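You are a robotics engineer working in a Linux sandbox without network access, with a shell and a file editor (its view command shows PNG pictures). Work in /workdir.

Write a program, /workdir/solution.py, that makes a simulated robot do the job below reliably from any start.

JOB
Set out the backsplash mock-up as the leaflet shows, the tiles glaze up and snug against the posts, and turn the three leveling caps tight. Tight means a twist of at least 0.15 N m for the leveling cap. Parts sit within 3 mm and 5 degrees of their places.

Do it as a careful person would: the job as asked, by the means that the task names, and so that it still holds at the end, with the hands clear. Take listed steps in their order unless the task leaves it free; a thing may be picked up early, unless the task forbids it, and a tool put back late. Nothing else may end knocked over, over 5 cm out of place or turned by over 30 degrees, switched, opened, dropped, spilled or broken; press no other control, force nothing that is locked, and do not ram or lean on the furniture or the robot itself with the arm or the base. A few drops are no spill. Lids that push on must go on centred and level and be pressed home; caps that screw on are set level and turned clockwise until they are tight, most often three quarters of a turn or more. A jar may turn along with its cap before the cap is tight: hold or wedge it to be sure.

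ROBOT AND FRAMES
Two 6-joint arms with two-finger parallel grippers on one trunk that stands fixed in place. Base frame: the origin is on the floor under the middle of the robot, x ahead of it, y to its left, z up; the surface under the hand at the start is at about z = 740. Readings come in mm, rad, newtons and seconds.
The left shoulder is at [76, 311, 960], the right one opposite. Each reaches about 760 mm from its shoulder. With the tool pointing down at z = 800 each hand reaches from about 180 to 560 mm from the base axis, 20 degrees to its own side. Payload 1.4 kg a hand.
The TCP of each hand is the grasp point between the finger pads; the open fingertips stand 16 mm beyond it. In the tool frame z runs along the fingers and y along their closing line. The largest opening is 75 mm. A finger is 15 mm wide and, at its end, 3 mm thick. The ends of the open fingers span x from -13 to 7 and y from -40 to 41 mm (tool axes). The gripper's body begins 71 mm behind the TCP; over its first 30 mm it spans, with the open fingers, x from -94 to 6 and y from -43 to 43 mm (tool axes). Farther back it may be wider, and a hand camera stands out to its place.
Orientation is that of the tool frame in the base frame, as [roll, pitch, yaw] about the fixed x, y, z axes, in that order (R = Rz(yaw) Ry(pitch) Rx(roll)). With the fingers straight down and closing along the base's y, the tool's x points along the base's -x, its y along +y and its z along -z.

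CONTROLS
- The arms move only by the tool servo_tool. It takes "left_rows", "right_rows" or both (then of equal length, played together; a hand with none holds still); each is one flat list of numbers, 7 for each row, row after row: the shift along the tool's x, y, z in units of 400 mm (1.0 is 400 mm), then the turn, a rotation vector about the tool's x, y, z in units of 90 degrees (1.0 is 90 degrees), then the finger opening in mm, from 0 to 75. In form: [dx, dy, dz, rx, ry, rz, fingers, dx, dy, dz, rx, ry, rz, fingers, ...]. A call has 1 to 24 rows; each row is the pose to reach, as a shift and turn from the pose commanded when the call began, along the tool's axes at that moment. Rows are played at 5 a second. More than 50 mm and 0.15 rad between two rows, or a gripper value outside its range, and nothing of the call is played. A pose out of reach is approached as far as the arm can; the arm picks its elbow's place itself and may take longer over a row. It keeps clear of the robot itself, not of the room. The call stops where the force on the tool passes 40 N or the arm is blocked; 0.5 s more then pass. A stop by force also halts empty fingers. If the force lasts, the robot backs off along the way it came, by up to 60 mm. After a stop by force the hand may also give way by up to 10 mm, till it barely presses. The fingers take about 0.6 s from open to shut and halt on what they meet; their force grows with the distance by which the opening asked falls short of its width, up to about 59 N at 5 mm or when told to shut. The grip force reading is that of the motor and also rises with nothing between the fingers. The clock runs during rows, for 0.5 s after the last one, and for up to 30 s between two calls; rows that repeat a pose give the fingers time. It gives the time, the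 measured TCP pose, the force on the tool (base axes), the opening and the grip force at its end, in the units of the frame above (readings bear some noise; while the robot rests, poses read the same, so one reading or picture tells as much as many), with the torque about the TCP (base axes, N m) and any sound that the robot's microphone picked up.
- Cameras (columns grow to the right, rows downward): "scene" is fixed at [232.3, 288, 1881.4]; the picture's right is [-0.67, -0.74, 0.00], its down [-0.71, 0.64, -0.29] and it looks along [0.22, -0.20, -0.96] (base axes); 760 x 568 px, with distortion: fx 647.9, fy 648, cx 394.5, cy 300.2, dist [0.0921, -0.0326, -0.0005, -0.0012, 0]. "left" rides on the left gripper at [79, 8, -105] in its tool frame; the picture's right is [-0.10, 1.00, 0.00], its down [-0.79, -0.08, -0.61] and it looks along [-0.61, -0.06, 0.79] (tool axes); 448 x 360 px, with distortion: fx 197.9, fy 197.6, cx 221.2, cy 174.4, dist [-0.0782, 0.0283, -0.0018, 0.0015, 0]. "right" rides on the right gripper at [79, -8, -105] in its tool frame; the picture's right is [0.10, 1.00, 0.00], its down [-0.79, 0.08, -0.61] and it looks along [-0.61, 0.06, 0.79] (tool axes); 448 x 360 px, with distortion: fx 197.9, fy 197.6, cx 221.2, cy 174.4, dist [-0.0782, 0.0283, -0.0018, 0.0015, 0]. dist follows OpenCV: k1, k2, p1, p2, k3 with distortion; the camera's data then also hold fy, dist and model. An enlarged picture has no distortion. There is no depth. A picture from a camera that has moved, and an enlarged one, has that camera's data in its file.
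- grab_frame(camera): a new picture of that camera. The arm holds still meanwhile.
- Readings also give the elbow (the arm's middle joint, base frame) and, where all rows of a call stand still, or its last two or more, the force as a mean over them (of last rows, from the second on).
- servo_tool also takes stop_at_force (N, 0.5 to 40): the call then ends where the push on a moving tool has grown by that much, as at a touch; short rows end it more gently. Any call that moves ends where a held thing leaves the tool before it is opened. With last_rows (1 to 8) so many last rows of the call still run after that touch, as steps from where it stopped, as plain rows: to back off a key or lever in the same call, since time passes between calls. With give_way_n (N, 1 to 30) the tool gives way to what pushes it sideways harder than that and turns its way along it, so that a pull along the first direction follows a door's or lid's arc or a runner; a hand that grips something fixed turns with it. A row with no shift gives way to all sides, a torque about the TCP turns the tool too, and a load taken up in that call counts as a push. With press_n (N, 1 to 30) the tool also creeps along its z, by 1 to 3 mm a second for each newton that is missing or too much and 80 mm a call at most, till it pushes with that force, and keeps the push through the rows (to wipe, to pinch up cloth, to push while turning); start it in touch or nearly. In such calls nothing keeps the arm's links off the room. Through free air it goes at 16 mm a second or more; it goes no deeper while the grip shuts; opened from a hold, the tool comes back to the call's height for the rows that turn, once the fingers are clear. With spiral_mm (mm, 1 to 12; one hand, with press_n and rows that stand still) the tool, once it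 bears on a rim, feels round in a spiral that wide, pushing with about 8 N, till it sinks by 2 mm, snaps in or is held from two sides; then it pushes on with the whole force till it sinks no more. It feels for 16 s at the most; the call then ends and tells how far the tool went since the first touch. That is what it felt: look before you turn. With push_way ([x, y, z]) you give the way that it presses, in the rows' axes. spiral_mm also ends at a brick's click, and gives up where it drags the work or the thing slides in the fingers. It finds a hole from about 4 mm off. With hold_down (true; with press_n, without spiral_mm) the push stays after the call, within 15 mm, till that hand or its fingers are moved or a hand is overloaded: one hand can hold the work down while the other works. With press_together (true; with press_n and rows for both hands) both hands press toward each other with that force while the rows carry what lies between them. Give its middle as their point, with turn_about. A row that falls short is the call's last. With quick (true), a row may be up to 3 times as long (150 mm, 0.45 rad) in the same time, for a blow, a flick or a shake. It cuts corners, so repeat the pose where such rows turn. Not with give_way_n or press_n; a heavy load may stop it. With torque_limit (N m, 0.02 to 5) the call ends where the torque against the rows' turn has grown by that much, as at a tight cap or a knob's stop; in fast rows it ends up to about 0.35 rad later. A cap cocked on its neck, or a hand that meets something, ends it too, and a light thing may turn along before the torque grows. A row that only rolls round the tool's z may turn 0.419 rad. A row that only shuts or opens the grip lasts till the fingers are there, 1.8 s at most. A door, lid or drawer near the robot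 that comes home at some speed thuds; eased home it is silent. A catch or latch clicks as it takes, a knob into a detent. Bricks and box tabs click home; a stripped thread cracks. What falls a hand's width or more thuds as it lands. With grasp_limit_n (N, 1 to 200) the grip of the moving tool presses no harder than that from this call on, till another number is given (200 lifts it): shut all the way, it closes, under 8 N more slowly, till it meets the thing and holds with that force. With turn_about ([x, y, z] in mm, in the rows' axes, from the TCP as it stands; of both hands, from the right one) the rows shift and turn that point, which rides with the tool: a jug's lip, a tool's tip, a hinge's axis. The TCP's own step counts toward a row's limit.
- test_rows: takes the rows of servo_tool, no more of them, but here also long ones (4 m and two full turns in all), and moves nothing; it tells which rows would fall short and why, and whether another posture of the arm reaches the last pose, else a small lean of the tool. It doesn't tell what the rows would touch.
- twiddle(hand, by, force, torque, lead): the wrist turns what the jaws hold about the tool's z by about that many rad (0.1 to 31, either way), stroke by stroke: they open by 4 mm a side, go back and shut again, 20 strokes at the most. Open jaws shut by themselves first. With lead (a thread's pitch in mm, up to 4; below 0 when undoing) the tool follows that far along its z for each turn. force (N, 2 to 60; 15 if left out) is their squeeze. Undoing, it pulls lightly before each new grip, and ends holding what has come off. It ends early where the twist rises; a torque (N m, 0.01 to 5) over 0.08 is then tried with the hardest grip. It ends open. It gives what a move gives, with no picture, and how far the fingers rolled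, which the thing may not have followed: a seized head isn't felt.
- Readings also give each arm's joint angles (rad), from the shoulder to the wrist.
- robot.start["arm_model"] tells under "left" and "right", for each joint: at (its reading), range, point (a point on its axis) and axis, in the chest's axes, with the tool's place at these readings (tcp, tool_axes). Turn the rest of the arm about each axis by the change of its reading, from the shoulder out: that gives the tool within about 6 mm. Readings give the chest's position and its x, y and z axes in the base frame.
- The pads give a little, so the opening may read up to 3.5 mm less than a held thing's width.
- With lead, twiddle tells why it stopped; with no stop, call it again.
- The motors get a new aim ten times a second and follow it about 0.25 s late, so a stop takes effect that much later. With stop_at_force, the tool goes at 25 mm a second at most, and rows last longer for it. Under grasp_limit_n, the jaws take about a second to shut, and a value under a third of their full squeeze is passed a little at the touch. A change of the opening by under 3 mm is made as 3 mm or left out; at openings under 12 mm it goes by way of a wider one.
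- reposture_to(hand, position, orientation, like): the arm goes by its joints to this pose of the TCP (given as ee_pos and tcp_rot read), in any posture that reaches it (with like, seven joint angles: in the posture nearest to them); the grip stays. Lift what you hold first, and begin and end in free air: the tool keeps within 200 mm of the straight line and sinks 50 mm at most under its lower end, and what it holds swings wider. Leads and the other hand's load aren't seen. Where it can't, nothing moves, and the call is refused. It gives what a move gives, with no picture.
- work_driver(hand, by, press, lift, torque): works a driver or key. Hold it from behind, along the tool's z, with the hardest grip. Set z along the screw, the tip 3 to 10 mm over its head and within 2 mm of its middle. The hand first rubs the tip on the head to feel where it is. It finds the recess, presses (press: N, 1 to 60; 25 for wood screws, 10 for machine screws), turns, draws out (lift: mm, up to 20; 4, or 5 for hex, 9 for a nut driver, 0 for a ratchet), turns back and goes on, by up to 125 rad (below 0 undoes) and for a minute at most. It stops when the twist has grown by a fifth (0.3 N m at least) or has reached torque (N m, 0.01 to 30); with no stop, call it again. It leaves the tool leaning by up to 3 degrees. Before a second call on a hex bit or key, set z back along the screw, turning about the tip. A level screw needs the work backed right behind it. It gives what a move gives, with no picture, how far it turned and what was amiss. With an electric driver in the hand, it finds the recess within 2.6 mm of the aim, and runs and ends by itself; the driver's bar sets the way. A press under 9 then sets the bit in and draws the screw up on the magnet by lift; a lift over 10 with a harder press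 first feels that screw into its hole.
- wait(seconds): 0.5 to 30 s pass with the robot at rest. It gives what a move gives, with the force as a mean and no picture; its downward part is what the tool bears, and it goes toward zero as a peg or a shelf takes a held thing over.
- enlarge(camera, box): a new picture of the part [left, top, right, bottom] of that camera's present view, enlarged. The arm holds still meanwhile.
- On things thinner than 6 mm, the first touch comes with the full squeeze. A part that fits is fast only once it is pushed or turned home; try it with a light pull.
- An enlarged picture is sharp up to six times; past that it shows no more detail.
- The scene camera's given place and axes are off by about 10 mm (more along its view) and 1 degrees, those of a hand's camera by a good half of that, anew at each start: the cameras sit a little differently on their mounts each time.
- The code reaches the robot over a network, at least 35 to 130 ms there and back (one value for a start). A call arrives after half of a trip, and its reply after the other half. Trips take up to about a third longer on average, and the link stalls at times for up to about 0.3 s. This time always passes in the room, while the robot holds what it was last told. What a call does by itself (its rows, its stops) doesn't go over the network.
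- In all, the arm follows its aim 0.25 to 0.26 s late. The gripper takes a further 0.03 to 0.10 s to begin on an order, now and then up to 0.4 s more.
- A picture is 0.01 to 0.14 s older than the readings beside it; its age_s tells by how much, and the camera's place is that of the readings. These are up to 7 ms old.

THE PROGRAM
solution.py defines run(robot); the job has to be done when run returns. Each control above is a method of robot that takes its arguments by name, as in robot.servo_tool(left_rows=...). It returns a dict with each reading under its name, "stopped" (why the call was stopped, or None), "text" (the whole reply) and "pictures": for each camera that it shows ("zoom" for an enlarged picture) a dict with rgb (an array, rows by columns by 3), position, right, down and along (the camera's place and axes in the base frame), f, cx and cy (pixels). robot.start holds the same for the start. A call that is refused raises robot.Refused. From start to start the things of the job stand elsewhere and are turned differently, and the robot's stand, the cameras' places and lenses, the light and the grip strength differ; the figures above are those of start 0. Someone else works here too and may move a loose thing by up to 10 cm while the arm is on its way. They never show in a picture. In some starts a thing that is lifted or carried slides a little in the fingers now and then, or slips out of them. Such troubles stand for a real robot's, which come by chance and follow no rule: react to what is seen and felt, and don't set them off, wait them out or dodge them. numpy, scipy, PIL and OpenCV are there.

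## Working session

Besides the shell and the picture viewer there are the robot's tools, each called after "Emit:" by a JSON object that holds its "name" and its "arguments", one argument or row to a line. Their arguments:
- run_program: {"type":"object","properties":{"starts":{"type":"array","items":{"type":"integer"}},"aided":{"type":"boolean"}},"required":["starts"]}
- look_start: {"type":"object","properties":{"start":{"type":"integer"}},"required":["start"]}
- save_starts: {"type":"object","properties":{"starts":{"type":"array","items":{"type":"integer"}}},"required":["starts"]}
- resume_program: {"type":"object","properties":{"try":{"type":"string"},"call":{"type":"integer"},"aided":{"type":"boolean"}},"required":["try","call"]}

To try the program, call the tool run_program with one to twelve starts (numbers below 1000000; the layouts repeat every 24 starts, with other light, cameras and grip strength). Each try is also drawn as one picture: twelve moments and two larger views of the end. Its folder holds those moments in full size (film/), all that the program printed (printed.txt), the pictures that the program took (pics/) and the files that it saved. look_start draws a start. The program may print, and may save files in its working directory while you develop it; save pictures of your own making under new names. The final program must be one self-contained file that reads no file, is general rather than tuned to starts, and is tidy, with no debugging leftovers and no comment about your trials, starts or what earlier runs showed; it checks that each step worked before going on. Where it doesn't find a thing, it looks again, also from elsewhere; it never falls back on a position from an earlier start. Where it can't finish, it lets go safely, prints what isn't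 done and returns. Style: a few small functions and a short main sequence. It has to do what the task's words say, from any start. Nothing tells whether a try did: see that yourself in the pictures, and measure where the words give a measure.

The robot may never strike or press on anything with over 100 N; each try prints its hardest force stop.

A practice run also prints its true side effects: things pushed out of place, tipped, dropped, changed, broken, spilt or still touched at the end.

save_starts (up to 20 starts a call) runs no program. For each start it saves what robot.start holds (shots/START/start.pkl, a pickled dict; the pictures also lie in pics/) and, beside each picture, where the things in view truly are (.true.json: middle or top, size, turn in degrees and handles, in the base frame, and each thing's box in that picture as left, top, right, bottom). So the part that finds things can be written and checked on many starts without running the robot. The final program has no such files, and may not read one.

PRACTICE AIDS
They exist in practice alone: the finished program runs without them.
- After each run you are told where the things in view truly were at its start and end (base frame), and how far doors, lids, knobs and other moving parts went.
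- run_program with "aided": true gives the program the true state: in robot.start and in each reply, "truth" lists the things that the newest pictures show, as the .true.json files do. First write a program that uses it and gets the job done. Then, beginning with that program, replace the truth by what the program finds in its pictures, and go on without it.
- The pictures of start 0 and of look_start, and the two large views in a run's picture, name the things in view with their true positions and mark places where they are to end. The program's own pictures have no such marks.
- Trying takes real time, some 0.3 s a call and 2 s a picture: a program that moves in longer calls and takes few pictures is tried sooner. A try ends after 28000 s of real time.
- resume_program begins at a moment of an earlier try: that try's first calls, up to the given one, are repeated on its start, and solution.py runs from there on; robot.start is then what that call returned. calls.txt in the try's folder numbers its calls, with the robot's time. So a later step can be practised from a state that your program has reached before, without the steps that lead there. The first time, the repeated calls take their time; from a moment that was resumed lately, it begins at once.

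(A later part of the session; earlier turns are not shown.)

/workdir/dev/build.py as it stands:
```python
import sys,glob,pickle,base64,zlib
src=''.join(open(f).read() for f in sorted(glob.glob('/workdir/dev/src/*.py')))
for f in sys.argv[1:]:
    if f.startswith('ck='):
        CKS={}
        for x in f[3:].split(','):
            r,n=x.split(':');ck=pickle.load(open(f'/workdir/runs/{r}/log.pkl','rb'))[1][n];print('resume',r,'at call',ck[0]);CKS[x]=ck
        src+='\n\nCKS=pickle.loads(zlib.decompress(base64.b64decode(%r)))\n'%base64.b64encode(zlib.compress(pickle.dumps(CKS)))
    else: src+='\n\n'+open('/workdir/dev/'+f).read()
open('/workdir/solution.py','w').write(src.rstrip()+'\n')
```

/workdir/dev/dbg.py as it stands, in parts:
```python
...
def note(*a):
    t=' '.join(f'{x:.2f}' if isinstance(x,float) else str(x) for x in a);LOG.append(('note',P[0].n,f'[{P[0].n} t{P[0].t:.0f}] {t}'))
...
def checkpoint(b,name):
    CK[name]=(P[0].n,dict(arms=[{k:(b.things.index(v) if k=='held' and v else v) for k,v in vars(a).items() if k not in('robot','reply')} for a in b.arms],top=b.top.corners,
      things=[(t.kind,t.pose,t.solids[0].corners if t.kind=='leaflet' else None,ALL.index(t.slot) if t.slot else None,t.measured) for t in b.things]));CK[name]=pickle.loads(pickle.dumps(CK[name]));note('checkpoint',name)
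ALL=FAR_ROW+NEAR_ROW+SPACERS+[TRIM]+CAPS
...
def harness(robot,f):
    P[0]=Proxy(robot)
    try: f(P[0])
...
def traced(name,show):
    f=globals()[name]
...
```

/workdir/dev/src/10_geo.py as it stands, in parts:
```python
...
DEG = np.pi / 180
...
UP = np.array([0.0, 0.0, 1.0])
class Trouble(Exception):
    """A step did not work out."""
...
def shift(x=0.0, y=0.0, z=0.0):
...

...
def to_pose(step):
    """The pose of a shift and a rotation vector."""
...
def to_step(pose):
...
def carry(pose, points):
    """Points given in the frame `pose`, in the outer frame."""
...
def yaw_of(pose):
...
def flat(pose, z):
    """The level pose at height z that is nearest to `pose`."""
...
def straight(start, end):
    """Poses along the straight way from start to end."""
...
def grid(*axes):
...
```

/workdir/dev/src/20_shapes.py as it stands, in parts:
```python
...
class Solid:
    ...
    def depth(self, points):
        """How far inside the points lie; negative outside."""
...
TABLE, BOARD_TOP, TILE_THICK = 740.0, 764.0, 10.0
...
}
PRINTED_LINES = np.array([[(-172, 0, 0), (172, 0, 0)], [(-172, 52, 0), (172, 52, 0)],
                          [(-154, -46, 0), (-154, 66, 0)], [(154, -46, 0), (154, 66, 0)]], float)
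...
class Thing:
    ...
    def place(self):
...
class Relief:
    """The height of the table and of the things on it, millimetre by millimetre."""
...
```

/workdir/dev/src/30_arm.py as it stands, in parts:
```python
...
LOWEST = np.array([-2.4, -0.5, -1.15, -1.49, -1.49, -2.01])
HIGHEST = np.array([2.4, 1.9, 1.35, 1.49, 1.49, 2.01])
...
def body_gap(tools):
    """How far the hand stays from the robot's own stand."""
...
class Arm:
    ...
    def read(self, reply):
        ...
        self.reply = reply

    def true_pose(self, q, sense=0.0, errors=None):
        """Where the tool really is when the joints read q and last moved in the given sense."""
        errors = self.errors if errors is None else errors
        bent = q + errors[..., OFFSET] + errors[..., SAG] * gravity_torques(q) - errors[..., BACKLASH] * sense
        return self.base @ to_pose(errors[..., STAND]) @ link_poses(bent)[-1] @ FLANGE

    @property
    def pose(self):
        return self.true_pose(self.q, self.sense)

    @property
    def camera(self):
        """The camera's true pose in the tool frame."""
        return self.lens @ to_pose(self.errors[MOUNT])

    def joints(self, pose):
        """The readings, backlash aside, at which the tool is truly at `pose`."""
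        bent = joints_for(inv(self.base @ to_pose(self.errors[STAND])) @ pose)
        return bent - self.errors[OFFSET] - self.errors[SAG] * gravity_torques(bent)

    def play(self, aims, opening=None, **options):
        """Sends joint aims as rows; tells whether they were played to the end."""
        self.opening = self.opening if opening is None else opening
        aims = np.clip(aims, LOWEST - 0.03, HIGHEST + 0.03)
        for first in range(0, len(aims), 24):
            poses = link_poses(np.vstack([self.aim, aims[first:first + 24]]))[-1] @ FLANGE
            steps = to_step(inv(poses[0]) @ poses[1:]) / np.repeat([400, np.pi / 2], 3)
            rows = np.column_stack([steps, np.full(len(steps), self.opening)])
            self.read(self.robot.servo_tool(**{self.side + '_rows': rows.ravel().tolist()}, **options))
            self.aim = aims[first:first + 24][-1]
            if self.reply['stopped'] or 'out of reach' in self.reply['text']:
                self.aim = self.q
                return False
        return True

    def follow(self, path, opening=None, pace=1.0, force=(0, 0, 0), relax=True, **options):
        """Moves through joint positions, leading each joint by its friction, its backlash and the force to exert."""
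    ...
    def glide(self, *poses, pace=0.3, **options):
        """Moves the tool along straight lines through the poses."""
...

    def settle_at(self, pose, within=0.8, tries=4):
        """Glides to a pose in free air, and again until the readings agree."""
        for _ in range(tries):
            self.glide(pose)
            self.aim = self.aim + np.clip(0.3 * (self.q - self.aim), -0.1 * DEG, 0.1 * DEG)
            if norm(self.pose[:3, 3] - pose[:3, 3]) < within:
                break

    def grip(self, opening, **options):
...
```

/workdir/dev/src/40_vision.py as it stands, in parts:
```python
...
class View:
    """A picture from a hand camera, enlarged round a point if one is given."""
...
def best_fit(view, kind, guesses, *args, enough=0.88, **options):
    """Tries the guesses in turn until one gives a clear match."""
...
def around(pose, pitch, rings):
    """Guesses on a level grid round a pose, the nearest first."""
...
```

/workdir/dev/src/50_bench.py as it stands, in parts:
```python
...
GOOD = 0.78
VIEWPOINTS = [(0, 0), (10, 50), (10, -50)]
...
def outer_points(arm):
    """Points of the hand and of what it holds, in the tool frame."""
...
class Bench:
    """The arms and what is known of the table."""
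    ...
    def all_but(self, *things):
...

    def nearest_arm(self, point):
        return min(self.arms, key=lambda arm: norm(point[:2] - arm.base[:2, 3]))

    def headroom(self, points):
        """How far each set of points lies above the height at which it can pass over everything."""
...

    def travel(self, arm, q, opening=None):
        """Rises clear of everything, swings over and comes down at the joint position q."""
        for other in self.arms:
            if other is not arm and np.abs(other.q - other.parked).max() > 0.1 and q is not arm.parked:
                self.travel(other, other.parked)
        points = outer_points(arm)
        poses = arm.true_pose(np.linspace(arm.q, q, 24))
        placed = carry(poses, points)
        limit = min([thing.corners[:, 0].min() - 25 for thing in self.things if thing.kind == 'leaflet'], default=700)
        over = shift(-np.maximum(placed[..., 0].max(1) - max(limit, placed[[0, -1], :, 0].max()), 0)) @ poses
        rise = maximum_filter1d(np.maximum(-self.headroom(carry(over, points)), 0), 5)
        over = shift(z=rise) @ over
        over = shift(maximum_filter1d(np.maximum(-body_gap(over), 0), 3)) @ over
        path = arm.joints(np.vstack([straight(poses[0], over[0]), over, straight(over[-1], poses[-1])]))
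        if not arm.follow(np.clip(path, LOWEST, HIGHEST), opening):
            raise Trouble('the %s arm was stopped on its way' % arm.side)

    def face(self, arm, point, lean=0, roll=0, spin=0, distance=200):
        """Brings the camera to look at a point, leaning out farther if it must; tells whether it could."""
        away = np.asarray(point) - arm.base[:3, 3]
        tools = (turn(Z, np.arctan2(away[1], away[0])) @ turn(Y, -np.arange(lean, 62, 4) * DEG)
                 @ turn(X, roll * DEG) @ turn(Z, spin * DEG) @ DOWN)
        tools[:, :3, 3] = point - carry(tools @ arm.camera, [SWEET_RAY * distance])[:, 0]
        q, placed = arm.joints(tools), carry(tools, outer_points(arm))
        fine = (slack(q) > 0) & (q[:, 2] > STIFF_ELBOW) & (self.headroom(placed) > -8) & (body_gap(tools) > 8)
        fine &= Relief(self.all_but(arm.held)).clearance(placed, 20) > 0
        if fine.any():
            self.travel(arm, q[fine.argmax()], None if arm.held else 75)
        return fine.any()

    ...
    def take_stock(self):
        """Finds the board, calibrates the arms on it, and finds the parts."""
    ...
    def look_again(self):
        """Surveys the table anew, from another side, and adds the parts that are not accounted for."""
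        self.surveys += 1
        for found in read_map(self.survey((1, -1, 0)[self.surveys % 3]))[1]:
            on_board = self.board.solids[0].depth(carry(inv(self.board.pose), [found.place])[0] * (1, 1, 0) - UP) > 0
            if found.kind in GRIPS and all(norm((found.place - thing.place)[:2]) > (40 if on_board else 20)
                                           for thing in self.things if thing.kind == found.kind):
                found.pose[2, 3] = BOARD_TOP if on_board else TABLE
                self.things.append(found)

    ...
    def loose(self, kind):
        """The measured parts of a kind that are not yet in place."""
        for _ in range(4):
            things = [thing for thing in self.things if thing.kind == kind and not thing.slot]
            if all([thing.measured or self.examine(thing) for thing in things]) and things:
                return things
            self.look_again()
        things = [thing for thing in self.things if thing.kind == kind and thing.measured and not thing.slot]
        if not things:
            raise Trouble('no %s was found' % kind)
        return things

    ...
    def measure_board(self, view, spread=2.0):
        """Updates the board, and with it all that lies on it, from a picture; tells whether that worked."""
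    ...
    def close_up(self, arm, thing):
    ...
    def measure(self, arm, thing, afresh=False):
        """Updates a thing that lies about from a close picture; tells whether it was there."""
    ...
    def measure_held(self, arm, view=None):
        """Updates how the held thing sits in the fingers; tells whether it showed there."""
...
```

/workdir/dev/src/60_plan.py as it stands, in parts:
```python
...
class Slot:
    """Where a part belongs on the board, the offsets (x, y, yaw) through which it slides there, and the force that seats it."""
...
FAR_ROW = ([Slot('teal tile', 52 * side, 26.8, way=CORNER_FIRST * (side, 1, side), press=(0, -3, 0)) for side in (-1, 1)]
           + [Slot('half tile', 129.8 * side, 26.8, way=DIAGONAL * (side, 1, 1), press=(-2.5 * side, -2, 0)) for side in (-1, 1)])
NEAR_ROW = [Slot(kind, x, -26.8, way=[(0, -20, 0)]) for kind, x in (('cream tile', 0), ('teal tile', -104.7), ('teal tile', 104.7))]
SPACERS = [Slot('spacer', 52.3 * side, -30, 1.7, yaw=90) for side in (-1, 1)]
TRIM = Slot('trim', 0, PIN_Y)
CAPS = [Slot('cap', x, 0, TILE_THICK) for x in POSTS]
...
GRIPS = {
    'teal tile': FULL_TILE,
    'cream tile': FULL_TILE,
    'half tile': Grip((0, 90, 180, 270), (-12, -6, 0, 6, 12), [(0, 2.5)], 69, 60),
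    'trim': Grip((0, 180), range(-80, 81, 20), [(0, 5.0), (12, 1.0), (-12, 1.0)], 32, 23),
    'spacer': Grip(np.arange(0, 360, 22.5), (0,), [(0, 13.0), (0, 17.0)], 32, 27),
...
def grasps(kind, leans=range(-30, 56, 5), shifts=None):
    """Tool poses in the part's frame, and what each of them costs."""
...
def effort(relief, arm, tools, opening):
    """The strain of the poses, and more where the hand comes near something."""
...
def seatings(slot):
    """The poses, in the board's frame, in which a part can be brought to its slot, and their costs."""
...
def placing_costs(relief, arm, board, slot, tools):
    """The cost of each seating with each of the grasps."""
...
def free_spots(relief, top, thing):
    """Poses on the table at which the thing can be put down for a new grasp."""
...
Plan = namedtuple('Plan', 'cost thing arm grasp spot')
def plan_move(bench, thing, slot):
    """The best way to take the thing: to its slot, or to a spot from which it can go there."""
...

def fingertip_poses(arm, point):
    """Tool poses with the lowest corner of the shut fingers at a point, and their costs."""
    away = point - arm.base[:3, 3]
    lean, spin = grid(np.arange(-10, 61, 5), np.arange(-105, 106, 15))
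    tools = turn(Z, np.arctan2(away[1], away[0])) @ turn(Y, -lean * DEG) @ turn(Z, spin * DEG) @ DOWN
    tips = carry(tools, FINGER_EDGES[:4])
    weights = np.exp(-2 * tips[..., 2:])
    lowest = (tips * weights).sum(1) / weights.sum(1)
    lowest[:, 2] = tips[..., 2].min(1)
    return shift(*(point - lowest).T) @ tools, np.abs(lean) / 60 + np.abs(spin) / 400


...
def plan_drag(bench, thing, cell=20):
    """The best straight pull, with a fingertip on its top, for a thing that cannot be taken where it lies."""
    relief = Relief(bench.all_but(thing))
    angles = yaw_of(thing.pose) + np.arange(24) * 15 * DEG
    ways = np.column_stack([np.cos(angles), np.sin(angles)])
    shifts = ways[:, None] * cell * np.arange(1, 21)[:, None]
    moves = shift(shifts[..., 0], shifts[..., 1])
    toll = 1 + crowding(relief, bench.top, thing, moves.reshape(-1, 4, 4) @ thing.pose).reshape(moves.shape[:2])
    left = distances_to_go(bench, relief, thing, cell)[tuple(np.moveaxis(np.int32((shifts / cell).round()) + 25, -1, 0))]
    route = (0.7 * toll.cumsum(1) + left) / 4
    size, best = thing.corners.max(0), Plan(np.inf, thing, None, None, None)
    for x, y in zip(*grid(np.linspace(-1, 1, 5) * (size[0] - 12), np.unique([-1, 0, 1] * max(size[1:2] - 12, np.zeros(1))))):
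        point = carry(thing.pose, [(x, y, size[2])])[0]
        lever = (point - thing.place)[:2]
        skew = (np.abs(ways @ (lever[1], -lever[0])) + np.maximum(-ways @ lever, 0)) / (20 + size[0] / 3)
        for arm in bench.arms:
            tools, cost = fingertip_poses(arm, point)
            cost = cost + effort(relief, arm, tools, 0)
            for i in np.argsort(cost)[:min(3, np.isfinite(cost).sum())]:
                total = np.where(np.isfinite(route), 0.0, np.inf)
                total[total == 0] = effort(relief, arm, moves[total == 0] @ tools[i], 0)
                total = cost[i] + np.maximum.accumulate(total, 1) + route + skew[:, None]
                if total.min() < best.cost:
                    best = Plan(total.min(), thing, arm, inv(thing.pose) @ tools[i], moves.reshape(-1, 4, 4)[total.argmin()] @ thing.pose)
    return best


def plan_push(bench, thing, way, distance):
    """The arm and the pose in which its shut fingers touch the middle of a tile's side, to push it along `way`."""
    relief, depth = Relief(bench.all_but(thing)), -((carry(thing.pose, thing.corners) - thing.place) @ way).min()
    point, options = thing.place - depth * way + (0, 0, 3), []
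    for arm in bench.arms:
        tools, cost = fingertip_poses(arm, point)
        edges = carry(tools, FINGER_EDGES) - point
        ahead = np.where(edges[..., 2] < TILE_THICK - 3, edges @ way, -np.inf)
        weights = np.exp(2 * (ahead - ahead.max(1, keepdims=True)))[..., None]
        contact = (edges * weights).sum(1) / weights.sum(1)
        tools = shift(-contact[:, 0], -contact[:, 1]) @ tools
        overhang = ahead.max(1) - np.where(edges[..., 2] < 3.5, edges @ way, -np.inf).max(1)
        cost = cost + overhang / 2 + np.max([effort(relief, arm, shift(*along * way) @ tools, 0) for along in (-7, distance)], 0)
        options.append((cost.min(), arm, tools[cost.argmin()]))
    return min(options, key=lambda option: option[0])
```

```bash
cd /workdir/dev; cp -r src src_v17; python3 - <<'E'
import re
def sub(f,a,b):
    s=open(f).read();assert s.count(a)==1,(f,a,s.count(a));open(f,'w').write(s.replace(a,b))
f='src/30_arm.py'
sub(f,"""            self.aim = aims[first:first + 24][-1]
            if self.reply['stopped'] or 'out of reach' in self.reply['text']:
                self.aim = self.q
                return False
        return True
""","""            done = not self.reply['stopped'] and 'out of reach' not in self.reply['text']
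            self.aim = aims[first:first + 24][-1] if done else self.q
            self.check_hold()
            if not done:
                return False
        return True

    def check_hold(self):
        thing = self.held
        if thing and (self.width < NARROWEST[thing.kind] or 'left the tool' in str(self.reply['stopped'])):
            thing.pose, thing.slot, thing.measured, self.held = flat(self.pose @ self.grasp, TABLE), None, False, None
            raise Trouble('the %s is not in the fingers' % thing.kind)
""")
sub(f,'''    def settle_at(self, pose, within=0.8, tries=4):
        """Glides to a pose in free air, and again until the readings agree."""
        for _ in range(tries):
            self.glide(pose)
            self.aim = self.aim + np.clip(0.3 * (self.q - self.aim), -0.1 * DEG, 0.1 * DEG)
            if norm(self.pose[:3, 3] - pose[:3, 3]) < within:
                break
''','''    def settle_at(self, pose, within=1.0, frame=np.eye(4), tries=6):
        """Glides to a pose in free air, and again until the readings agree along each axis of the frame."""
        for _ in range(tries):
            self.glide(pose)
            self.aim = self.aim + np.clip(0.3 * (self.q - self.aim), -0.1 * DEG, 0.1 * DEG)
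            if np.all(np.abs((self.pose - pose)[:3, 3] @ frame[:3, :3]) < within):
                break
''')
f='src/20_shapes.py'
sub(f,"PRINTED_LINES =","NARROWEST = {'teal tile': 40, 'cream tile': 40, 'half tile': 38, 'trim': 7, 'spacer': 6, 'cap': 16}\nPRINTED_LINES =")
f='src/50_bench.py'
s=open(f).read()
a=s.index("    def travel(");b=s.index("    def face(")
s=s[:a]+'''    def route(self, arm, q, spare):
        """Joint positions that rise clear of everything, swing over and come down at q."""
        points = outer_points(arm)
        poses = arm.true_pose(np.linspace(arm.q, q, 24))
        placed = carry(poses, points)
        limit = min([thing.corners[:, 0].min() - 25 for thing in self.things if thing.kind == 'leaflet'], default=700)
        over = shift(-np.maximum(placed[..., 0].max(1) - max(limit, placed[[0, -1], :, 0].max()), 0)) @ poses
        rise = maximum_filter1d(np.maximum(spare - self.headroom(carry(over, points)), 0), 5)
        over = shift(z=rise) @ over
        over = shift(maximum_filter1d(np.maximum(-body_gap(over), 0), 3)) @ over
        path = arm.joints(np.vstack([straight(poses[0], over[0]), over, straight(over[-1], poses[-1])]))
        return np.clip(path, LOWEST, HIGHEST)

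    def travel(self, arm, q, opening=None):
        """Takes an arm to the joint position q, with the other one out of its way."""
        for other in self.arms:
            if other is not arm and np.abs(other.q - other.parked).max() > 0.1 and q is not arm.parked:
                self.travel(other, other.parked)
        if not any(arm.follow(self.route(arm, q, spare), opening, pace) for spare, pace in ((0, 1), (15, 0.6), (40, 0.4))):
            raise Trouble('the %s arm was stopped on its way' % arm.side)

'''+s[b:]
s=s.replace('''    def nearest_arm(self, point):
        return min(self.arms, key=lambda arm: norm(point[:2] - arm.base[:2, 3]))
''','''    def handy_arm(self, point):
        """The arm nearest to a point; the one that is out already is preferred."""
        return min(self.arms, key=lambda arm: norm(point[:2] - arm.base[:2, 3]) + 90 * arm.is_parked)

    def on_board(self, thing):
        return np.all(np.abs(carry(inv(self.board.pose), [thing.place])[0, :2]) < (185, 80))
''').replace('nearest_arm','handy_arm').replace("np.abs(other.q - other.parked).max() > 0.1","not other.is_parked")
s=s.replace('''            on_board = self.board.solids[0].depth(carry(inv(self.board.pose), [found.place])[0] * (1, 1, 0) - UP) > 0
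''','''            on_board = self.on_board(found)
''')
s=s.replace('''        """The measured parts of a kind that are not yet in place."""
        for _ in range(4):
            things = [thing for thing in self.things if thing.kind == kind and not thing.slot]
''','''        """The measured parts of a kind that are not yet in place; only those on the board if some lie there."""
        for _ in range(4):
            things = [thing for thing in self.things if thing.kind == kind and not thing.slot]
            things = [thing for thing in things if self.on_board(thing)] or things
''')
open(f,'w').write(s)
sub('src/30_arm.py','''    @property
    def camera(self):''','''    @property
    def is_parked(self):
        return np.abs(self.q - self.parked).max() < 0.1

    @property
    def camera(self):''')
f='src/60_plan.py'
s=open(f).read()
a=s.index("def plan_push(")
s=s[:a]+'''def plan_slide(bench, tile, way):
    """The plan to slide a tile that lies on the board, with a fingertip on its middle."""
    relief, move, plans = Relief(bench.all_but(tile)), shift(*bench.board.pose[:3, :3] @ way), []
    for arm in bench.arms:
        tools, cost = fingertip_poses(arm, tile.place + TILE_THICK * UP)
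        cost = cost + np.maximum(effort(relief, arm, tools, 0), effort(relief, arm, move @ tools, 0))
        plans.append(Plan(cost.min() + arm.is_parked, tile, arm, inv(tile.pose) @ tools[cost.argmin()], move @ tile.pose))
    return min(plans, key=lambda plan: plan.cost)


def plan_push(bench, tile, stroke):
    """The plan to stand the shut fingers before a tile of the near row, so that they push it home as they open."""
    relief, plans = Relief(bench.all_but(tile)), []
    tools, cost = grasps(tile.kind, shifts=(0,))
    tools = bench.board.pose @ shift(*(inv(bench.board.pose) @ tile.pose)[:2, 3] - (0, 25 + PUSH_GAP), 0.8) @ tools
    for arm in bench.arms:
        total = 3 * cost + np.maximum(effort(relief, arm, tools, 0), effort(relief, arm, tools, 2 * stroke))
        plans.append(Plan(total.min() + arm.is_parked / 2, tile, arm, inv(bench.board.pose) @ tools[total.argmin()], None))
    return min(plans, key=lambda plan: plan.cost)
'''
s=s.replace("\n\n\n\ndef fingertip_poses","\n\n\ndef fingertip_poses")
s=s.replace('''    """Tool poses with the lowest corner of the shut fingers at a point, and their costs."""
    away = point - arm.base[:3, 3]
    lean, spin = grid(np.arange(-10, 61, 5), np.arange(-105, 106, 15))
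''','''    """Tool poses with the lowest corner of the shut fingers at a point, and their costs.

    The rubber of the fingertips only bears up to a lean of 45 degrees.
    """
    away = point - arm.base[:3, 3]
    lean, spin = grid(np.arange(-10, 45, 6), np.arange(-108, 109, 18))
''').replace("np.abs(lean) / 60 + np.abs(spin) / 400","np.abs(lean) / 40 + np.abs(spin) / 400")
s=s.replace("TRIM = Slot(","PUSH_GAP = 8.0\nTRIM = Slot(").replace("104.7","104.6")
s=s.replace("""    for x, y in zip(*grid(np.linspace(-1, 1, 5) * (size[0] - 12), np.unique([-1, 0, 1] * max(size[1:2] - 12, np.zeros(1))))):
        point = carry(thing.pose, [(x, y, size[2])])[0]
        lever = (point - thing.place)[:2]
        skew = (np.abs(ways @ (lever[1], -lever[0])) + np.maximum(-ways @ lever, 0)) / (20 + size[0] / 3)
""","""    spots = {(x * (size[0] - inset), y * max(size[1] - inset, 0), inset)
             for inset in (12, 7) for x in (-1, -0.5, 0, 0.5, 1) for y in (-1, 0, 1)}
    for x, y, inset in spots:
        point = carry(thing.pose, [(x, y, size[2])])[0]
        lever = (point - thing.place)[:2]
        skew = (np.abs(ways @ (lever[1], -lever[0])) + np.maximum(-ways @ lever, 0)) / (20 + size[0] / 3) + (12 - inset) / 3
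""")
open(f,'w').write(s)
E
cat > src/70_skills.py <<'E'


# ---------------------------------------------------------------- taking and putting down

def approach(bench, plan, opening):
    """Brings the hand over a thing, makes sure that it is still there, and gives the tool pose at it."""
    arm, thing, expected = plan.arm, plan.thing, plan.thing.place
    if not np.isfinite(plan.cost):
        raise Trouble('the %s is out of reach' % thing.kind)
    bench.travel(arm, arm.joints(shift(z=45) @ thing.pose @ plan.grasp), opening)
    if not bench.measure(arm, thing) or norm(thing.place - expected) > 12:
        thing.measured = False
        raise Trouble('the %s is not where it was' % thing.kind)
    return thing.pose @ plan.grasp


def pick(bench, plan):
    """Takes a thing.  The fingers centre and square it; the readings tell the rest of the grasp."""
    arm, thing = plan.arm, plan.thing
    tool = approach(bench, plan, GRIPS[thing.kind].wide)
    arm.glide(shift(z=16) @ tool)
    arm.settle_at(tool, within=1.3, tries=2)
    arm.grip(0)
    arm.held, thing.slot = thing, None
    arm.grasp = to_pose(to_step(inv(arm.pose) @ tool) * (1, 0, 1, 0, 1, 0)) @ inv(plan.grasp)
    arm.glide(shift(z=25) @ arm.pose)


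def let_go(arm, rise=30):
    thing = arm.held
    thing.pose, arm.held = arm.pose @ arm.grasp, None
    arm.glide(arm.pose)
    arm.grip(arm.width + 11)
    arm.glide(shift(z=14) @ arm.pose, shift(z=rise) @ arm.pose)


def put_down(bench, arm, spot):
    thing = arm.held
    bench.travel(arm, arm.joints(shift(z=25) @ spot @ inv(arm.grasp)))
    arm.glide(shift(z=-3) @ spot @ inv(arm.grasp), pace=0.15)
    let_go(arm)
    thing.pose, thing.measured = flat(thing.pose, TABLE), False


def drag(bench, plan):
    """Presses a fingertip on the thing and slides it to the plan's spot."""
    arm, thing = plan.arm, plan.thing
    move = plan.spot[:2, 3] - thing.place[:2]
    start = approach(bench, plan, 0)
    arm.settle_at(shift(z=4) @ start, within=1.5, tries=2)
    arm.glide(start, pace=0.1, force=-1.5 * UP)
    arm.glide(start, force=-4.5 * UP)
    arm.glide(shift(*move) @ start, pace=0.25, force=np.append(3 * move / norm(move), -4.5))
    end = arm.pose
    arm.glide(end)
    arm.glide(shift(z=25) @ end)
    thing.pose, thing.measured = shift(*(end - start)[:2, 3]) @ thing.pose, False


def fetch(bench, slot):
    """Gets a part for the slot into a hand that can put it there."""
    for _ in range(10):
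        things = bench.loose(slot.kind)
        plan = min((plan_move(bench, thing, slot) for thing in things), key=lambda plan: plan.cost)
        if not np.isfinite(plan.cost):
            drag(bench, min((plan_drag(bench, thing) for thing in things), key=lambda plan: plan.cost))
            continue
        pick(bench, plan)
        if plan.spot is None:
            return plan.arm
        put_down(bench, plan.arm, plan.spot)
    raise Trouble('no %s could be taken' % slot.kind)


# ---------------------------------------------------------------- work on the board

def hover_over(bench, arm, slot, height):
    """Brings the held part over its slot and measures the board; gives the tool pose for an offset from the seat."""
    relief = Relief(bench.all_but(arm.held))
    costs = placing_costs(relief, arm, bench.board, slot, inv(arm.grasp)[None])[:, 0]
    seat = seatings(slot)[0][costs.argmin()]

    def tool(offset=np.eye(4), z=0.0):
        return bench.board.pose @ shift(z=z) @ offset @ seat @ inv(arm.grasp)

    bench.travel(arm, arm.joints(tool(slot.way[0], height)))
    arm.held.pose = arm.pose @ arm.grasp
    if slot.kind in ('spacer', 'cap'):
        bench.measure_held(arm)
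    bench.measure_board(View(arm))
    return tool


def offset_of(bench, thing):
    """How far a part is from its seat: x and y along the board, z, and its turn in degrees."""
    pose = inv(bench.board.pose) @ thing.pose
    spin, period = (yaw_of(pose) - yaw_of(thing.slot.seat)) / DEG, 180
    return np.append(pose[:3, 3] - thing.slot.seat[:3, 3], (spin + period / 2) % period - period / 2)


def inspect(bench, thing):
    """Measures a part against the board, both in one view, and gives its offset from its seat."""
    for lean, spin in VIEWPOINTS:
        arm = bench.handy_arm(thing.place)
        if bench.face(arm, thing.place, lean, 0, spin, 170) and bench.measure_board(View(arm)):
            guess = flat(inv(bench.board.pose) @ thing.pose, thing.slot.seat[2, 3])
            fit = best_fit(bench.close_up(arm, thing), thing.kind, bench.board.pose @ around(guess, 4, 1),
                           [3, 3, 0.2, 0.002, 0.002, 0.04], others=bench.all_but(thing), search=3)
            if fit.score > GOOD:
                thing.pose, thing.measured = fit.pose, True
                return offset_of(bench, thing)
    thing.slot, thing.measured = None, False
    raise Trouble('the %s is not to be seen in its place' % thing.kind)


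def lay_far_tile(bench, arm, slot):
    """Slides the tile in against the posts; tells whether it lies right."""
    tile, tool = arm.held, hover_over(bench, arm, slot, 24)
    arm.settle_at(tool(slot.way[0], 5), within=1.2, tries=3)
    arm.glide(tool(slot.way[0], 0), pace=0.1, relax=False)
    arm.glide(*[tool(offset, -0.5) for offset in slot.way], pace=0.06)
    arm.glide(tool(slot.way[-1], -1), pace=0.1, force=bench.board.pose[:3, :3] @ slot.press - 0.7 * UP)
    tile.slot = slot
    let_go(arm)
    for attempt in range(3):
        x, y, _, spin = inspect(bench, tile)
        if max(abs(x), abs(y), abs(spin)) > 4.5:
            return False
        if max(abs(x) - 0.4, y, abs(spin) - 0.6) < 0.9 + 0.3 * attempt:
            return True
        drag(bench, plan_slide(bench, tile, 1.5 * np.array(slot.press)))
        tile.pose = bench.board.pose @ slot.seat
    return False


def push_home(bench, tile):
    """Pushes a tile of the near row against its post, by opening the fingers before it."""
    stroke = min(PUSH_GAP - offset_of(bench, tile)[Y] + 3, 37)
    plan = plan_push(bench, tile, stroke)
    if not np.isfinite(plan.cost):
        raise Trouble('%s cannot be pushed home' % tile.slot)
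    arm = plan.arm
    bench.travel(arm, arm.joints(shift(z=40) @ bench.board.pose @ plan.grasp), 0)
    bench.measure_board(View(arm))
    arm.settle_at(bench.board.pose @ plan.grasp, (2, 1.2, 1), bench.board.pose)
    arm.grip(2 * stroke)
    arm.grip(2 * stroke - 12)
    arm.glide(shift(z=30) @ arm.pose)
    tile.pose = shift(*-offset_of(bench, tile)[Y] * bench.board.pose[:3, Y]) @ tile.pose


def lay_near_tile(bench, arm, slot):
    """Lays the tile before its place, where the fingers have room, and pushes it home; tells whether it lies right."""
    tile, tool = arm.held, hover_over(bench, arm, slot, 24)
    arm.glide(tool(slot.way[0], 6))
    arm.settle_at(tool(slot.way[0], 1.8), (0.4, 2, 1), bench.board.pose, tries=8)
    tile.slot = slot
    let_go(arm)
    x, y, _, spin = inspect(bench, tile)
    if abs(x) > 1.1 or abs(spin) > 4:
        return False
    for _ in range(3):
        push_home(bench, tile)
        x, y, _, spin = inspect(bench, tile)
        if y > -0.9 and abs(spin) < 1.5:
            break
    if max(abs(x), abs(y), abs(spin)) < 1.7:
        return True
    drag(bench, plan_slide(bench, tile, (0, -22, 0)))
    return False
E
cat > src/80_job.py <<'E'


# ---------------------------------------------------------------- the job

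def set_aside(bench):
    """Puts down what the hands hold."""
    for arm in bench.arms:
        if arm.held:
            relief = Relief(bench.all_but(arm.held))
            spots = free_spots(relief, bench.top, arm.held)
            cost = effort(relief, arm, spots @ inv(arm.grasp), GRIPS[arm.held.kind].wide)
            put_down(bench, arm, spots[np.argmin(cost + norm(spots[:, :2, 3] - arm.pose[:2, 3], axis=1) / 300)])


def fill(bench, slot, skill):
    """Brings a part to the slot, and takes it again until it sits right."""
    for _ in range(8):
        try:
            set_aside(bench)
            arm = fetch(bench, slot)
            part = arm.held
            if skill(bench, arm, slot):
                return
            part.slot, part.measured = None, False
        except Trouble as trouble:
            print('Trying again:', trouble)
    raise Trouble('%s is not in place' % slot)
E
python3 - <<'E'
s=open('/workdir/dev/dbg.py').read()
s+='''
import builtins
def print(*a):
    if a and str(a[0]).startswith('Trying'):note('TROUBLE',*a[1:])
    else:builtins.print(*a)
traced('push_home',lambda r,b,t:())
'''
open('/workdir/dev/dbg.py','w').write(s)
E
cat > p5.py <<'E'
def job(robot):
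    b=Bench(robot);b.take_stock();note(''.join(t.kind[:2] for t in b.things));checkpoint(b,'stock')
    for slot in FAR_ROW+NEAR_ROW:
        fill(b,slot,lay_far_tile if slot in FAR_ROW else lay_near_tile)
        checkpoint(b,str(ALL.index(slot)))
    for a in b.arms:b.travel(a,a.parked)
    checkpoint(b,'tiles')
def run(robot): harness(robot,job)
E
sed -i 's/c,a,tool=plan_push(b,t,b.board.pose\[:3,1\],20);o+=f.P{c:.1f}./o+=f"P{plan_push(b,t,31).cost:.1f}"/' t19.py; export OMP_NUM_THREADS=1; (timeout 250 python3 t19.py 3 7 > /tmp/a.txt 2>&1 &) ; timeout 250 python3 t19.py 9 11 1; sleep 8; cat /tmp/a.txt
```

```text
9 12 teal:l2.0(40/0)T5 teal:l4.2(5/0)>r2.2(45/0)T5 half:r3.2(5/0)>l1.2(-10/0) half:r1.0(50/0) crea:l0.8(15/30)P0.1 teal:l1.9(50/30)P0.0 teal:Dl586/20@-1[-97,-24]l0.9(40/15)P0.0 spac:l0.3(20/0) spac:r0.3(25/0) trim:Dl700/44@-157[-12,340]Dl622/32@-1[-23,77]Dl609/38@-1[-71,38]l1.2(0/0) cap:l0.2(20/0) cap:r0.5(35/0) cap:r0.3(20/0)
11 11 teal:l1.9(45/0)T5 teal:l2.1(5/0)>r0.1(10/0) half:r2.1(35/0) half:Dr700/44@10[-133,43]r0.5(35/0) crea:l0.8(30/15)P0.0 teal:l0.6(5/0)P0.0 teal:l1.7(45/15)P0.0 spac:r0.5(35/0) spac:r0.6(40/0) trim:Dr634/26@161[2,-120]Dr604/38@-1[-38,-11]r1.8(20/0) cap:r0.4(25/0) cap:r0.0(5/0) cap:r0.0(5/0)
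1 7 teal:l0.4(30/0) teal:l1.5(35/15) half:r2.0(35/0) half:r0.3(25/0) crea:l0.8(10/30)P0.0 teal:l0.9(40/15)P0.0 teal:Dl601/26@0[-113,39]l0.9(40/15)P0.0 spac:r0.5(35/0) spac:r0.8(50/0) trim:r0.0(5/0) cap:r0.3(25/0) cap:r0.0(5/0) cap:r0.0(5/0)
3 15 teal:r0.0(5/0) teal:l2.0(5/0)>r0.0(5/0) half:r2.8(30/12)T10 half:Dr730/44@-8[-114,37]r3.0(40/0)>r0.4(20/6) crea:r1.8(35/15)P0.0 teal:Dl561/14@-1[-80,4]l2.5(5/0)>r0.5(-5/15)P0.0 teal:Dl685/44@-19[-115,35]r1.0(45/15)P0.4 spac:r0.0(5/0) spac:r0.0(5/0) trim:Dr659/44@-1[-59,-170]Dr600/26@1[-1,-20]Dr601/26@-1[-75,-66]r1.2(10/0) cap:r0.0(5/0) cap:r0.0(5/0) cap:r0.1(5/0)
7 8 teal:l0.7(40/0) teal:r0.6(5/0) half:r1.6(35/6) half:Dr710/44@-10[-154,-44]r0.4(30/0) crea:l0.8(35/15)P0.0 teal:l2.0(5/0)P0.0 teal:Dl591/26@-1[-95,31]l2.3(45/15)P0.0 spac:r0.7(45/0) spac:r2.4(45/0) trim:r2.7(36/20) cap:r0.3(20/0) cap:r0.0(5/0) cap:r0.0(5/0)
```

```bash
cd /workdir/dev; python3 build.py dbg.py p5.py
```

```text
(no output)
```

Emit:
{"name": "run_program", "arguments": {
  "starts": [0,2,3,4,7,9],
  "aided": true
}}

```text
start 0: the program ran to its end; ended at 809 s after 418 calls; force stops 0; side effects: none; picture: runs/020_start0/film.png
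truly, at the start (base frame, mm): tile mock-up board middle [477.0, 31.0, 769.0], turned -95.0 degrees; cream half tile middle [697.0, -362.0, 745.0], turned -111.0 degrees; teal subway tile middle [284.0, 285.0, 745.0], turned -13.0 degrees; teal subway tile middle [610.0, 473.0, 745.0], turned -100.0 degrees; cream half tile middle [477.0, -342.0, 745.0], turned -80.0 degrees; teal subway tile middle [642.0, 271.0, 745.0], turned 9.0 degrees; cream subway tile middle [499.0, 312.0, 745.0], turned -57.0 degrees; teal subway tile middle [496.0, 516.0, 745.0], turned -154.0 degrees; joint spacer middle [687.0, -270.0, 752.0], turned -119.0 degrees; joint spacer middle [308.0, -391.0, 752.0], turned 157.0 degrees; edge trim middle [307.0, -77.0, 745.0], turned -102.0 degrees; leveling cap middle [391.0, -272.0, 757.0], turned 101.0 degrees; leveling cap middle [388.0, -363.0, 757.0], turned 162.0 degrees; leveling cap middle [407.0, -437.0, 757.0], turned -70.0 degrees
truly, at the end (base frame, mm): tile mock-up board middle [477.0, 31.0, 769.0], turned -95.0 degrees; cream half tile middle [492.0, -101.0, 769.0], turned -95.0 degrees; teal subway tile middle [460.0, 137.0, 769.0], turned 83.0 degrees; teal subway tile middle [441.0, -72.0, 769.0], turned -94.0 degrees; cream half tile middle [516.0, 157.0, 769.0], turned -95.0 degrees; teal subway tile middle [509.0, 80.0, 769.0], turned -95.0 degrees; cream subway tile middle [450.0, 34.0, 769.0], turned -97.0 degrees; teal subway tile middle [499.0, -23.0, 769.0], turned 85.0 degrees; joint spacer middle [687.0, -270.0, 752.0], turned -119.0 degrees; joint spacer middle [308.0, -391.0, 752.0], turned 157.0 degrees; edge trim middle [307.0, -77.0, 745.0], turned -102.0 degrees; leveling cap middle [391.0, -272.0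, 757.0], turned 101.0 degrees; leveling cap middle [388.0, -363.0, 757.0], turned 162.0 degrees; leveling cap middle [407.0, -437.0, 757.0], turned -70.0 degrees
calls 418 t 809.3

start 2: the program ran to its end; ended at 778 s after 413 calls; force stops 0; side effects: none; picture: runs/020_start2/film.png
truly, at the start (base frame, mm): tile mock-up board middle [468.0, -120.0, 769.0], turned -90.0 degrees; cream half tile middle [557.0, -482.0, 745.0], turned -92.0 degrees; teal subway tile middle [311.0, 109.0, 745.0], turned 104.0 degrees; teal subway tile middle [474.0, 283.0, 745.0], turned 130.0 degrees; cream half tile middle [457.0, -454.0, 745.0], turned -92.0 degrees; teal subway tile middle [604.0, 217.0, 745.0], turned 57.0 degrees; cream subway tile middle [460.0, 145.0, 745.0], turned -119.0 degrees; teal subway tile middle [280.0, 292.0, 745.0], turned 140.0 degrees; joint spacer middle [266.0, -288.0, 752.0], turned 54.0 degrees; joint spacer middle [732.0, -482.0, 752.0], turned -59.0 degrees; edge trim middle [636.0, -259.0, 745.0], turned -96.0 degrees; leveling cap middle [250.0, -224.0, 757.0], turned 5.0 degrees; leveling cap middle [283.0, -368.0, 757.0], turned 31.0 degrees; leveling cap middle [359.0, -487.0, 757.0], turned -165.0 degrees
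truly, at the end (base frame, mm): tile mock-up board middle [468.0, -120.0, 769.0], turned -90.0 degrees; cream half tile middle [495.0, -250.0, 769.0], turned 90.0 degrees; teal subway tile middle [495.0, -68.0, 769.0], turned 90.0 degrees; teal subway tile middle [495.0, -172.0, 769.0], turned 90.0 degrees; cream half tile middle [495.0, 10.0, 769.0], turned 90.0 degrees; teal subway tile middle [441.0, -226.0, 769.0], turned -89.0 degrees; cream subway tile middle [441.0, -118.0, 769.0], turned 91.0 degrees; teal subway tile middle [441.0, -16.0, 769.0], turned 90.0 degrees; joint spacer middle [266.0, -288.0, 752.0], turned 54.0 degrees; joint spacer middle [732.0, -482.0, 752.0], turned -59.0 degrees; edge trim middle [636.0, -259.0, 745.0], turned -96.0 degrees; leveling cap middle [250.0, -224.0, 757.0], turned 5.0 degrees; leveling cap middle [283.0, -368.0, 757.0], turned 31.0 degrees; leveling cap middle [359.0, -487.0, 757.0], turned -165.0 degrees
calls 413 t 777.5

start 3: the program ran to its end; ended at 327 s after 174 calls; force stops 0; side effects: none; picture: runs/020_start3/film.png
truly, at the start (base frame, mm): tile mock-up board middle [425.0, -186.0, 769.0], turned 16.0 degrees; cream half tile middle [732.0, -585.0, 745.0], turned 57.0 degrees; teal subway tile middle [346.0, 7.0, 745.0], turned -175.0 degrees; teal subway tile middle [618.0, 244.0, 745.0], turned 87.0 degrees; cream half tile middle [542.0, -626.0, 745.0], turned -133.0 degrees; teal subway tile middle [693.0, 39.0, 745.0], turned 28.0 degrees; cream subway tile middle [520.0, 47.0, 745.0], turned -85.0 degrees; teal subway tile middle [500.0, 254.0, 745.0], turned -144.0 degrees; joint spacer middle [382.0, -364.0, 752.0], turned -115.0 degrees; joint spacer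 middle [506.0, -367.0, 752.0], turned 67.0 degrees; edge trim middle [713.0, -209.0, 745.0], turned 86.0 degrees; leveling cap middle [263.0, -405.0, 757.0], turned 106.0 degrees; leveling cap middle [327.0, -387.0, 757.0], turned 153.0 degrees; leveling cap middle [388.0, -415.0, 757.0], turned -15.0 degrees
truly, at the end (base frame, mm): tile mock-up board middle [425.0, -186.0, 769.0], turned 16.0 degrees; cream half tile middle [732.0, -585.0, 745.0], turned 57.0 degrees; teal subway tile middle [367.0, -175.0, 769.0], turned -163.0 degrees; teal subway tile middle [618.0, 244.0, 745.0], turned 87.0 degrees; cream half tile middle [292.0, -197.0, 769.0], turned -163.0 degrees; teal subway tile middle [649.0, -33.0, 745.0], turned 28.0 degrees; cream subway tile middle [520.0, 47.0, 745.0], turned -85.0 degrees; teal subway tile middle [467.0, -145.0, 769.0], turned -163.0 degrees; joint spacer middle [382.0, -364.0, 752.0], turned -115.0 degrees; joint spacer middle [506.0, -367.0, 752.0], turned 67.0 degrees; edge trim middle [713.0, -209.0, 745.0], turned 86.0 degrees; leveling cap middle [263.0, -405.0, 757.0], turned 106.0 degrees; leveling cap middle [327.0, -387.0, 757.0], turned 153.0 degrees; leveling cap middle [388.0, -415.0, 757.0], turned -15.0 degrees
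move = plan.spot[:2, 3] - thing.place[:2]
           ~~~~~~~~~^^^^^^^
TypeError: 'NoneType' object is not subscriptable

calls 174 t 326.8

start 4: the program ran to its end; ended at 689 s after 376 calls; force stops 0; side effects: none; picture: runs/020_start4/film.png
truly, at the start (base frame, mm): tile mock-up board middle [489.0, -131.0, 769.0], turned -94.0 degrees; cream half tile middle [625.0, -418.0, 745.0], turned 7.0 degrees; teal subway tile middle [318.0, 44.0, 745.0], turned -92.0 degrees; teal subway tile middle [532.0, 404.0, 745.0], turned -107.0 degrees; cream half tile middle [513.0, -560.0, 745.0], turned -31.0 degrees; teal subway tile middle [647.0, 248.0, 745.0], turned 6.0 degrees; cream subway tile middle [440.0, 139.0, 745.0], turned 83.0 degrees; teal subway tile middle [308.0, 255.0, 745.0], turned -90.0 degrees; joint spacer middle [665.0, -502.0, 752.0], turned -22.0 degrees; joint spacer middle [439.0, -376.0, 749.0], turned -169.0 degrees; edge trim middle [688.0, -291.0, 745.0], turned -86.0 degrees; leveling cap middle [263.0, -218.0, 757.0], turned 99.0 degrees; leveling cap middle [440.0, -468.0, 757.0], turned 47.0 degrees; leveling cap middle [388.0, -564.0, 757.0], turned -13.0 degrees
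truly, at the end (base frame, mm): tile mock-up board middle [490.0, -131.0, 769.0], turned -94.0 degrees; cream half tile middle [507.0, -262.0, 769.0], turned 85.0 degrees; teal subway tile middle [521.0, -81.0, 769.0], turned -94.0 degrees; teal subway tile middle [455.0, -233.0, 769.0], turned 86.0 degrees; cream half tile middle [527.0, -3.0, 769.0], turned 86.0 degrees; teal subway tile middle [471.0, -24.0, 769.0], turned -94.0 degrees; cream subway tile middle [463.0, -128.0, 769.0], turned 86.0 degrees; teal subway tile middle [513.0, -185.0, 769.0], turned -95.0 degrees; joint spacer middle [665.0, -502.0, 752.0], turned -22.0 degrees; joint spacer middle [439.0, -376.0, 749.0], turned -169.0 degrees; edge trim middle [688.0, -291.0, 745.0], turned -86.0 degrees; leveling cap middle [263.0, -218.0, 757.0], turned 99.0 degrees; leveling cap middle [440.0, -468.0, 757.0], turned 47.0 degrees; leveling cap middle [388.0, -564.0, 757.0], turned -13.0 degrees
calls 376 t 689.0

start 7: the program ran to its end; ended at 987 s after 524 calls; force stops 0; side effects: none; picture: runs/020_start7/film.png
truly, at the start (base frame, mm): tile mock-up board middle [486.0, -82.0, 769.0], turned -86.0 degrees; cream half tile middle [764.0, -390.0, 745.0], turned -14.0 degrees; teal subway tile middle [311.0, 116.0, 745.0], turned 14.0 degrees; teal subway tile middle [578.0, 372.0, 745.0], turned -85.0 degrees; cream half tile middle [543.0, -455.0, 745.0], turned 1.0 degrees; teal subway tile middle [647.0, 229.0, 745.0], turned -93.0 degrees; cream subway tile middle [443.0, 192.0, 745.0], turned -88.0 degrees; teal subway tile middle [457.0, 329.0, 745.0], turned -55.0 degrees; joint spacer middle [715.0, -258.0, 752.0], turned 172.0 degrees; joint spacer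 middle [685.0, -315.0, 752.0], turned -103.0 degrees; edge trim middle [642.0, -72.0, 745.0], turned -103.0 degrees; leveling cap middle [386.0, -340.0, 757.0], turned 169.0 degrees; leveling cap middle [466.0, -319.0, 757.0], turned -146.0 degrees; leveling cap middle [403.0, -499.0, 757.0], turned 69.0 degrees
truly, at the end (base frame, mm): tile mock-up board middle [487.0, -82.0, 769.0], turned -86.0 degrees; cream half tile middle [523.0, -210.0, 769.0], turned 93.0 degrees; teal subway tile middle [518.0, -132.0, 769.0], turned -86.0 degrees; teal subway tile middle [467.0, -189.0, 769.0], turned 95.0 degrees; cream half tile middle [505.0, 49.0, 769.0], turned 94.0 degrees; teal subway tile middle [453.0, 20.0, 769.0], turned -87.0 degrees; cream subway tile middle [460.0, -85.0, 769.0], turned -86.0 degrees; teal subway tile middle [510.0, -28.0, 769.0], turned -86.0 degrees; joint spacer middle [715.0, -258.0, 752.0], turned 172.0 degrees; joint spacer middle [685.0, -315.0, 752.0], turned -103.0 degrees; edge trim middle [642.0, -72.0, 745.0], turned -103.0 degrees; leveling cap middle [386.0, -340.0, 757.0], turned 169.0 degrees; leveling cap middle [466.0, -319.0, 757.0], turned -146.0 degrees; leveling cap middle [403.0, -499.0, 757.0], turned 69.0 degrees
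calls 524 t 987.4

start 9: the program ran to its end; ended at 1295 s after 576 calls; force stops 0; side effects: none; picture: runs/020_start9/film.png
truly, at the start (base frame, mm): tile mock-up board middle [538.0, 36.0, 769.0], turned -91.0 degrees; cream half tile middle [645.0, -331.0, 745.0], turned 34.0 degrees; teal subway tile middle [365.0, 175.0, 745.0], turned -126.0 degrees; teal subway tile middle [605.0, 514.0, 745.0], turned -76.0 degrees; cream half tile middle [512.0, -328.0, 745.0], turned -71.0 degrees; teal subway tile middle [730.0, 336.0, 745.0], turned -28.0 degrees; cream subway tile middle [457.0, 299.0, 745.0], turned -79.0 degrees; teal subway tile middle [293.0, 352.0, 745.0], turned -33.0 degrees; joint spacer middle [425.0, -70.0, 752.0], turned 92.0 degrees; joint spacer middle [472.0, -417.0, 752.0], turned 127.0 degrees; edge trim middle [693.0, -2.0, 745.0], turned -88.0 degrees; leveling cap middle [352.0, -126.0, 757.0], turned -142.0 degrees; leveling cap middle [432.0, -211.0, 757.0], turned 88.0 degrees; leveling cap middle [397.0, -378.0, 757.0], turned 32.0 degrees
truly, at the end (base frame, mm): tile mock-up board middle [537.0, -6.0, 769.0], turned -91.0 degrees; cream half tile middle [645.0, -331.0, 745.0], turned 34.0 degrees; teal subway tile middle [560.0, 46.0, 775.0], turned 81.0 degrees; teal subway tile middle [583.0, 79.0, 783.0], turned 86.0 degrees; cream half tile middle [512.0, -328.0, 745.0], turned -71.0 degrees; teal subway tile middle [501.0, 54.0, 769.0], turned 82.0 degrees; cream subway tile middle [457.0, 299.0, 745.0], turned -79.0 degrees; teal subway tile middle [616.0, 34.0, 769.0], turned 86.0 degrees; joint spacer middle [425.0, -70.0, 752.0], turned 92.0 degrees; edge trim middle [693.0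, -2.0, 745.0], turned -88.0 degrees; leveling cap middle [352.0, -126.0, 757.0], turned -142.0 degrees; leveling cap middle [432.0, -211.0, 757.0], turned 88.0 degrees; leveling cap middle [397.0, -378.0, 757.0], turned 32.0 degrees
 raise Trouble('%s is not in place' % slot)
<run_path>.Trouble: the teal tile at (-52, 27) on the board is not in place

calls 576 t 1295.1
```

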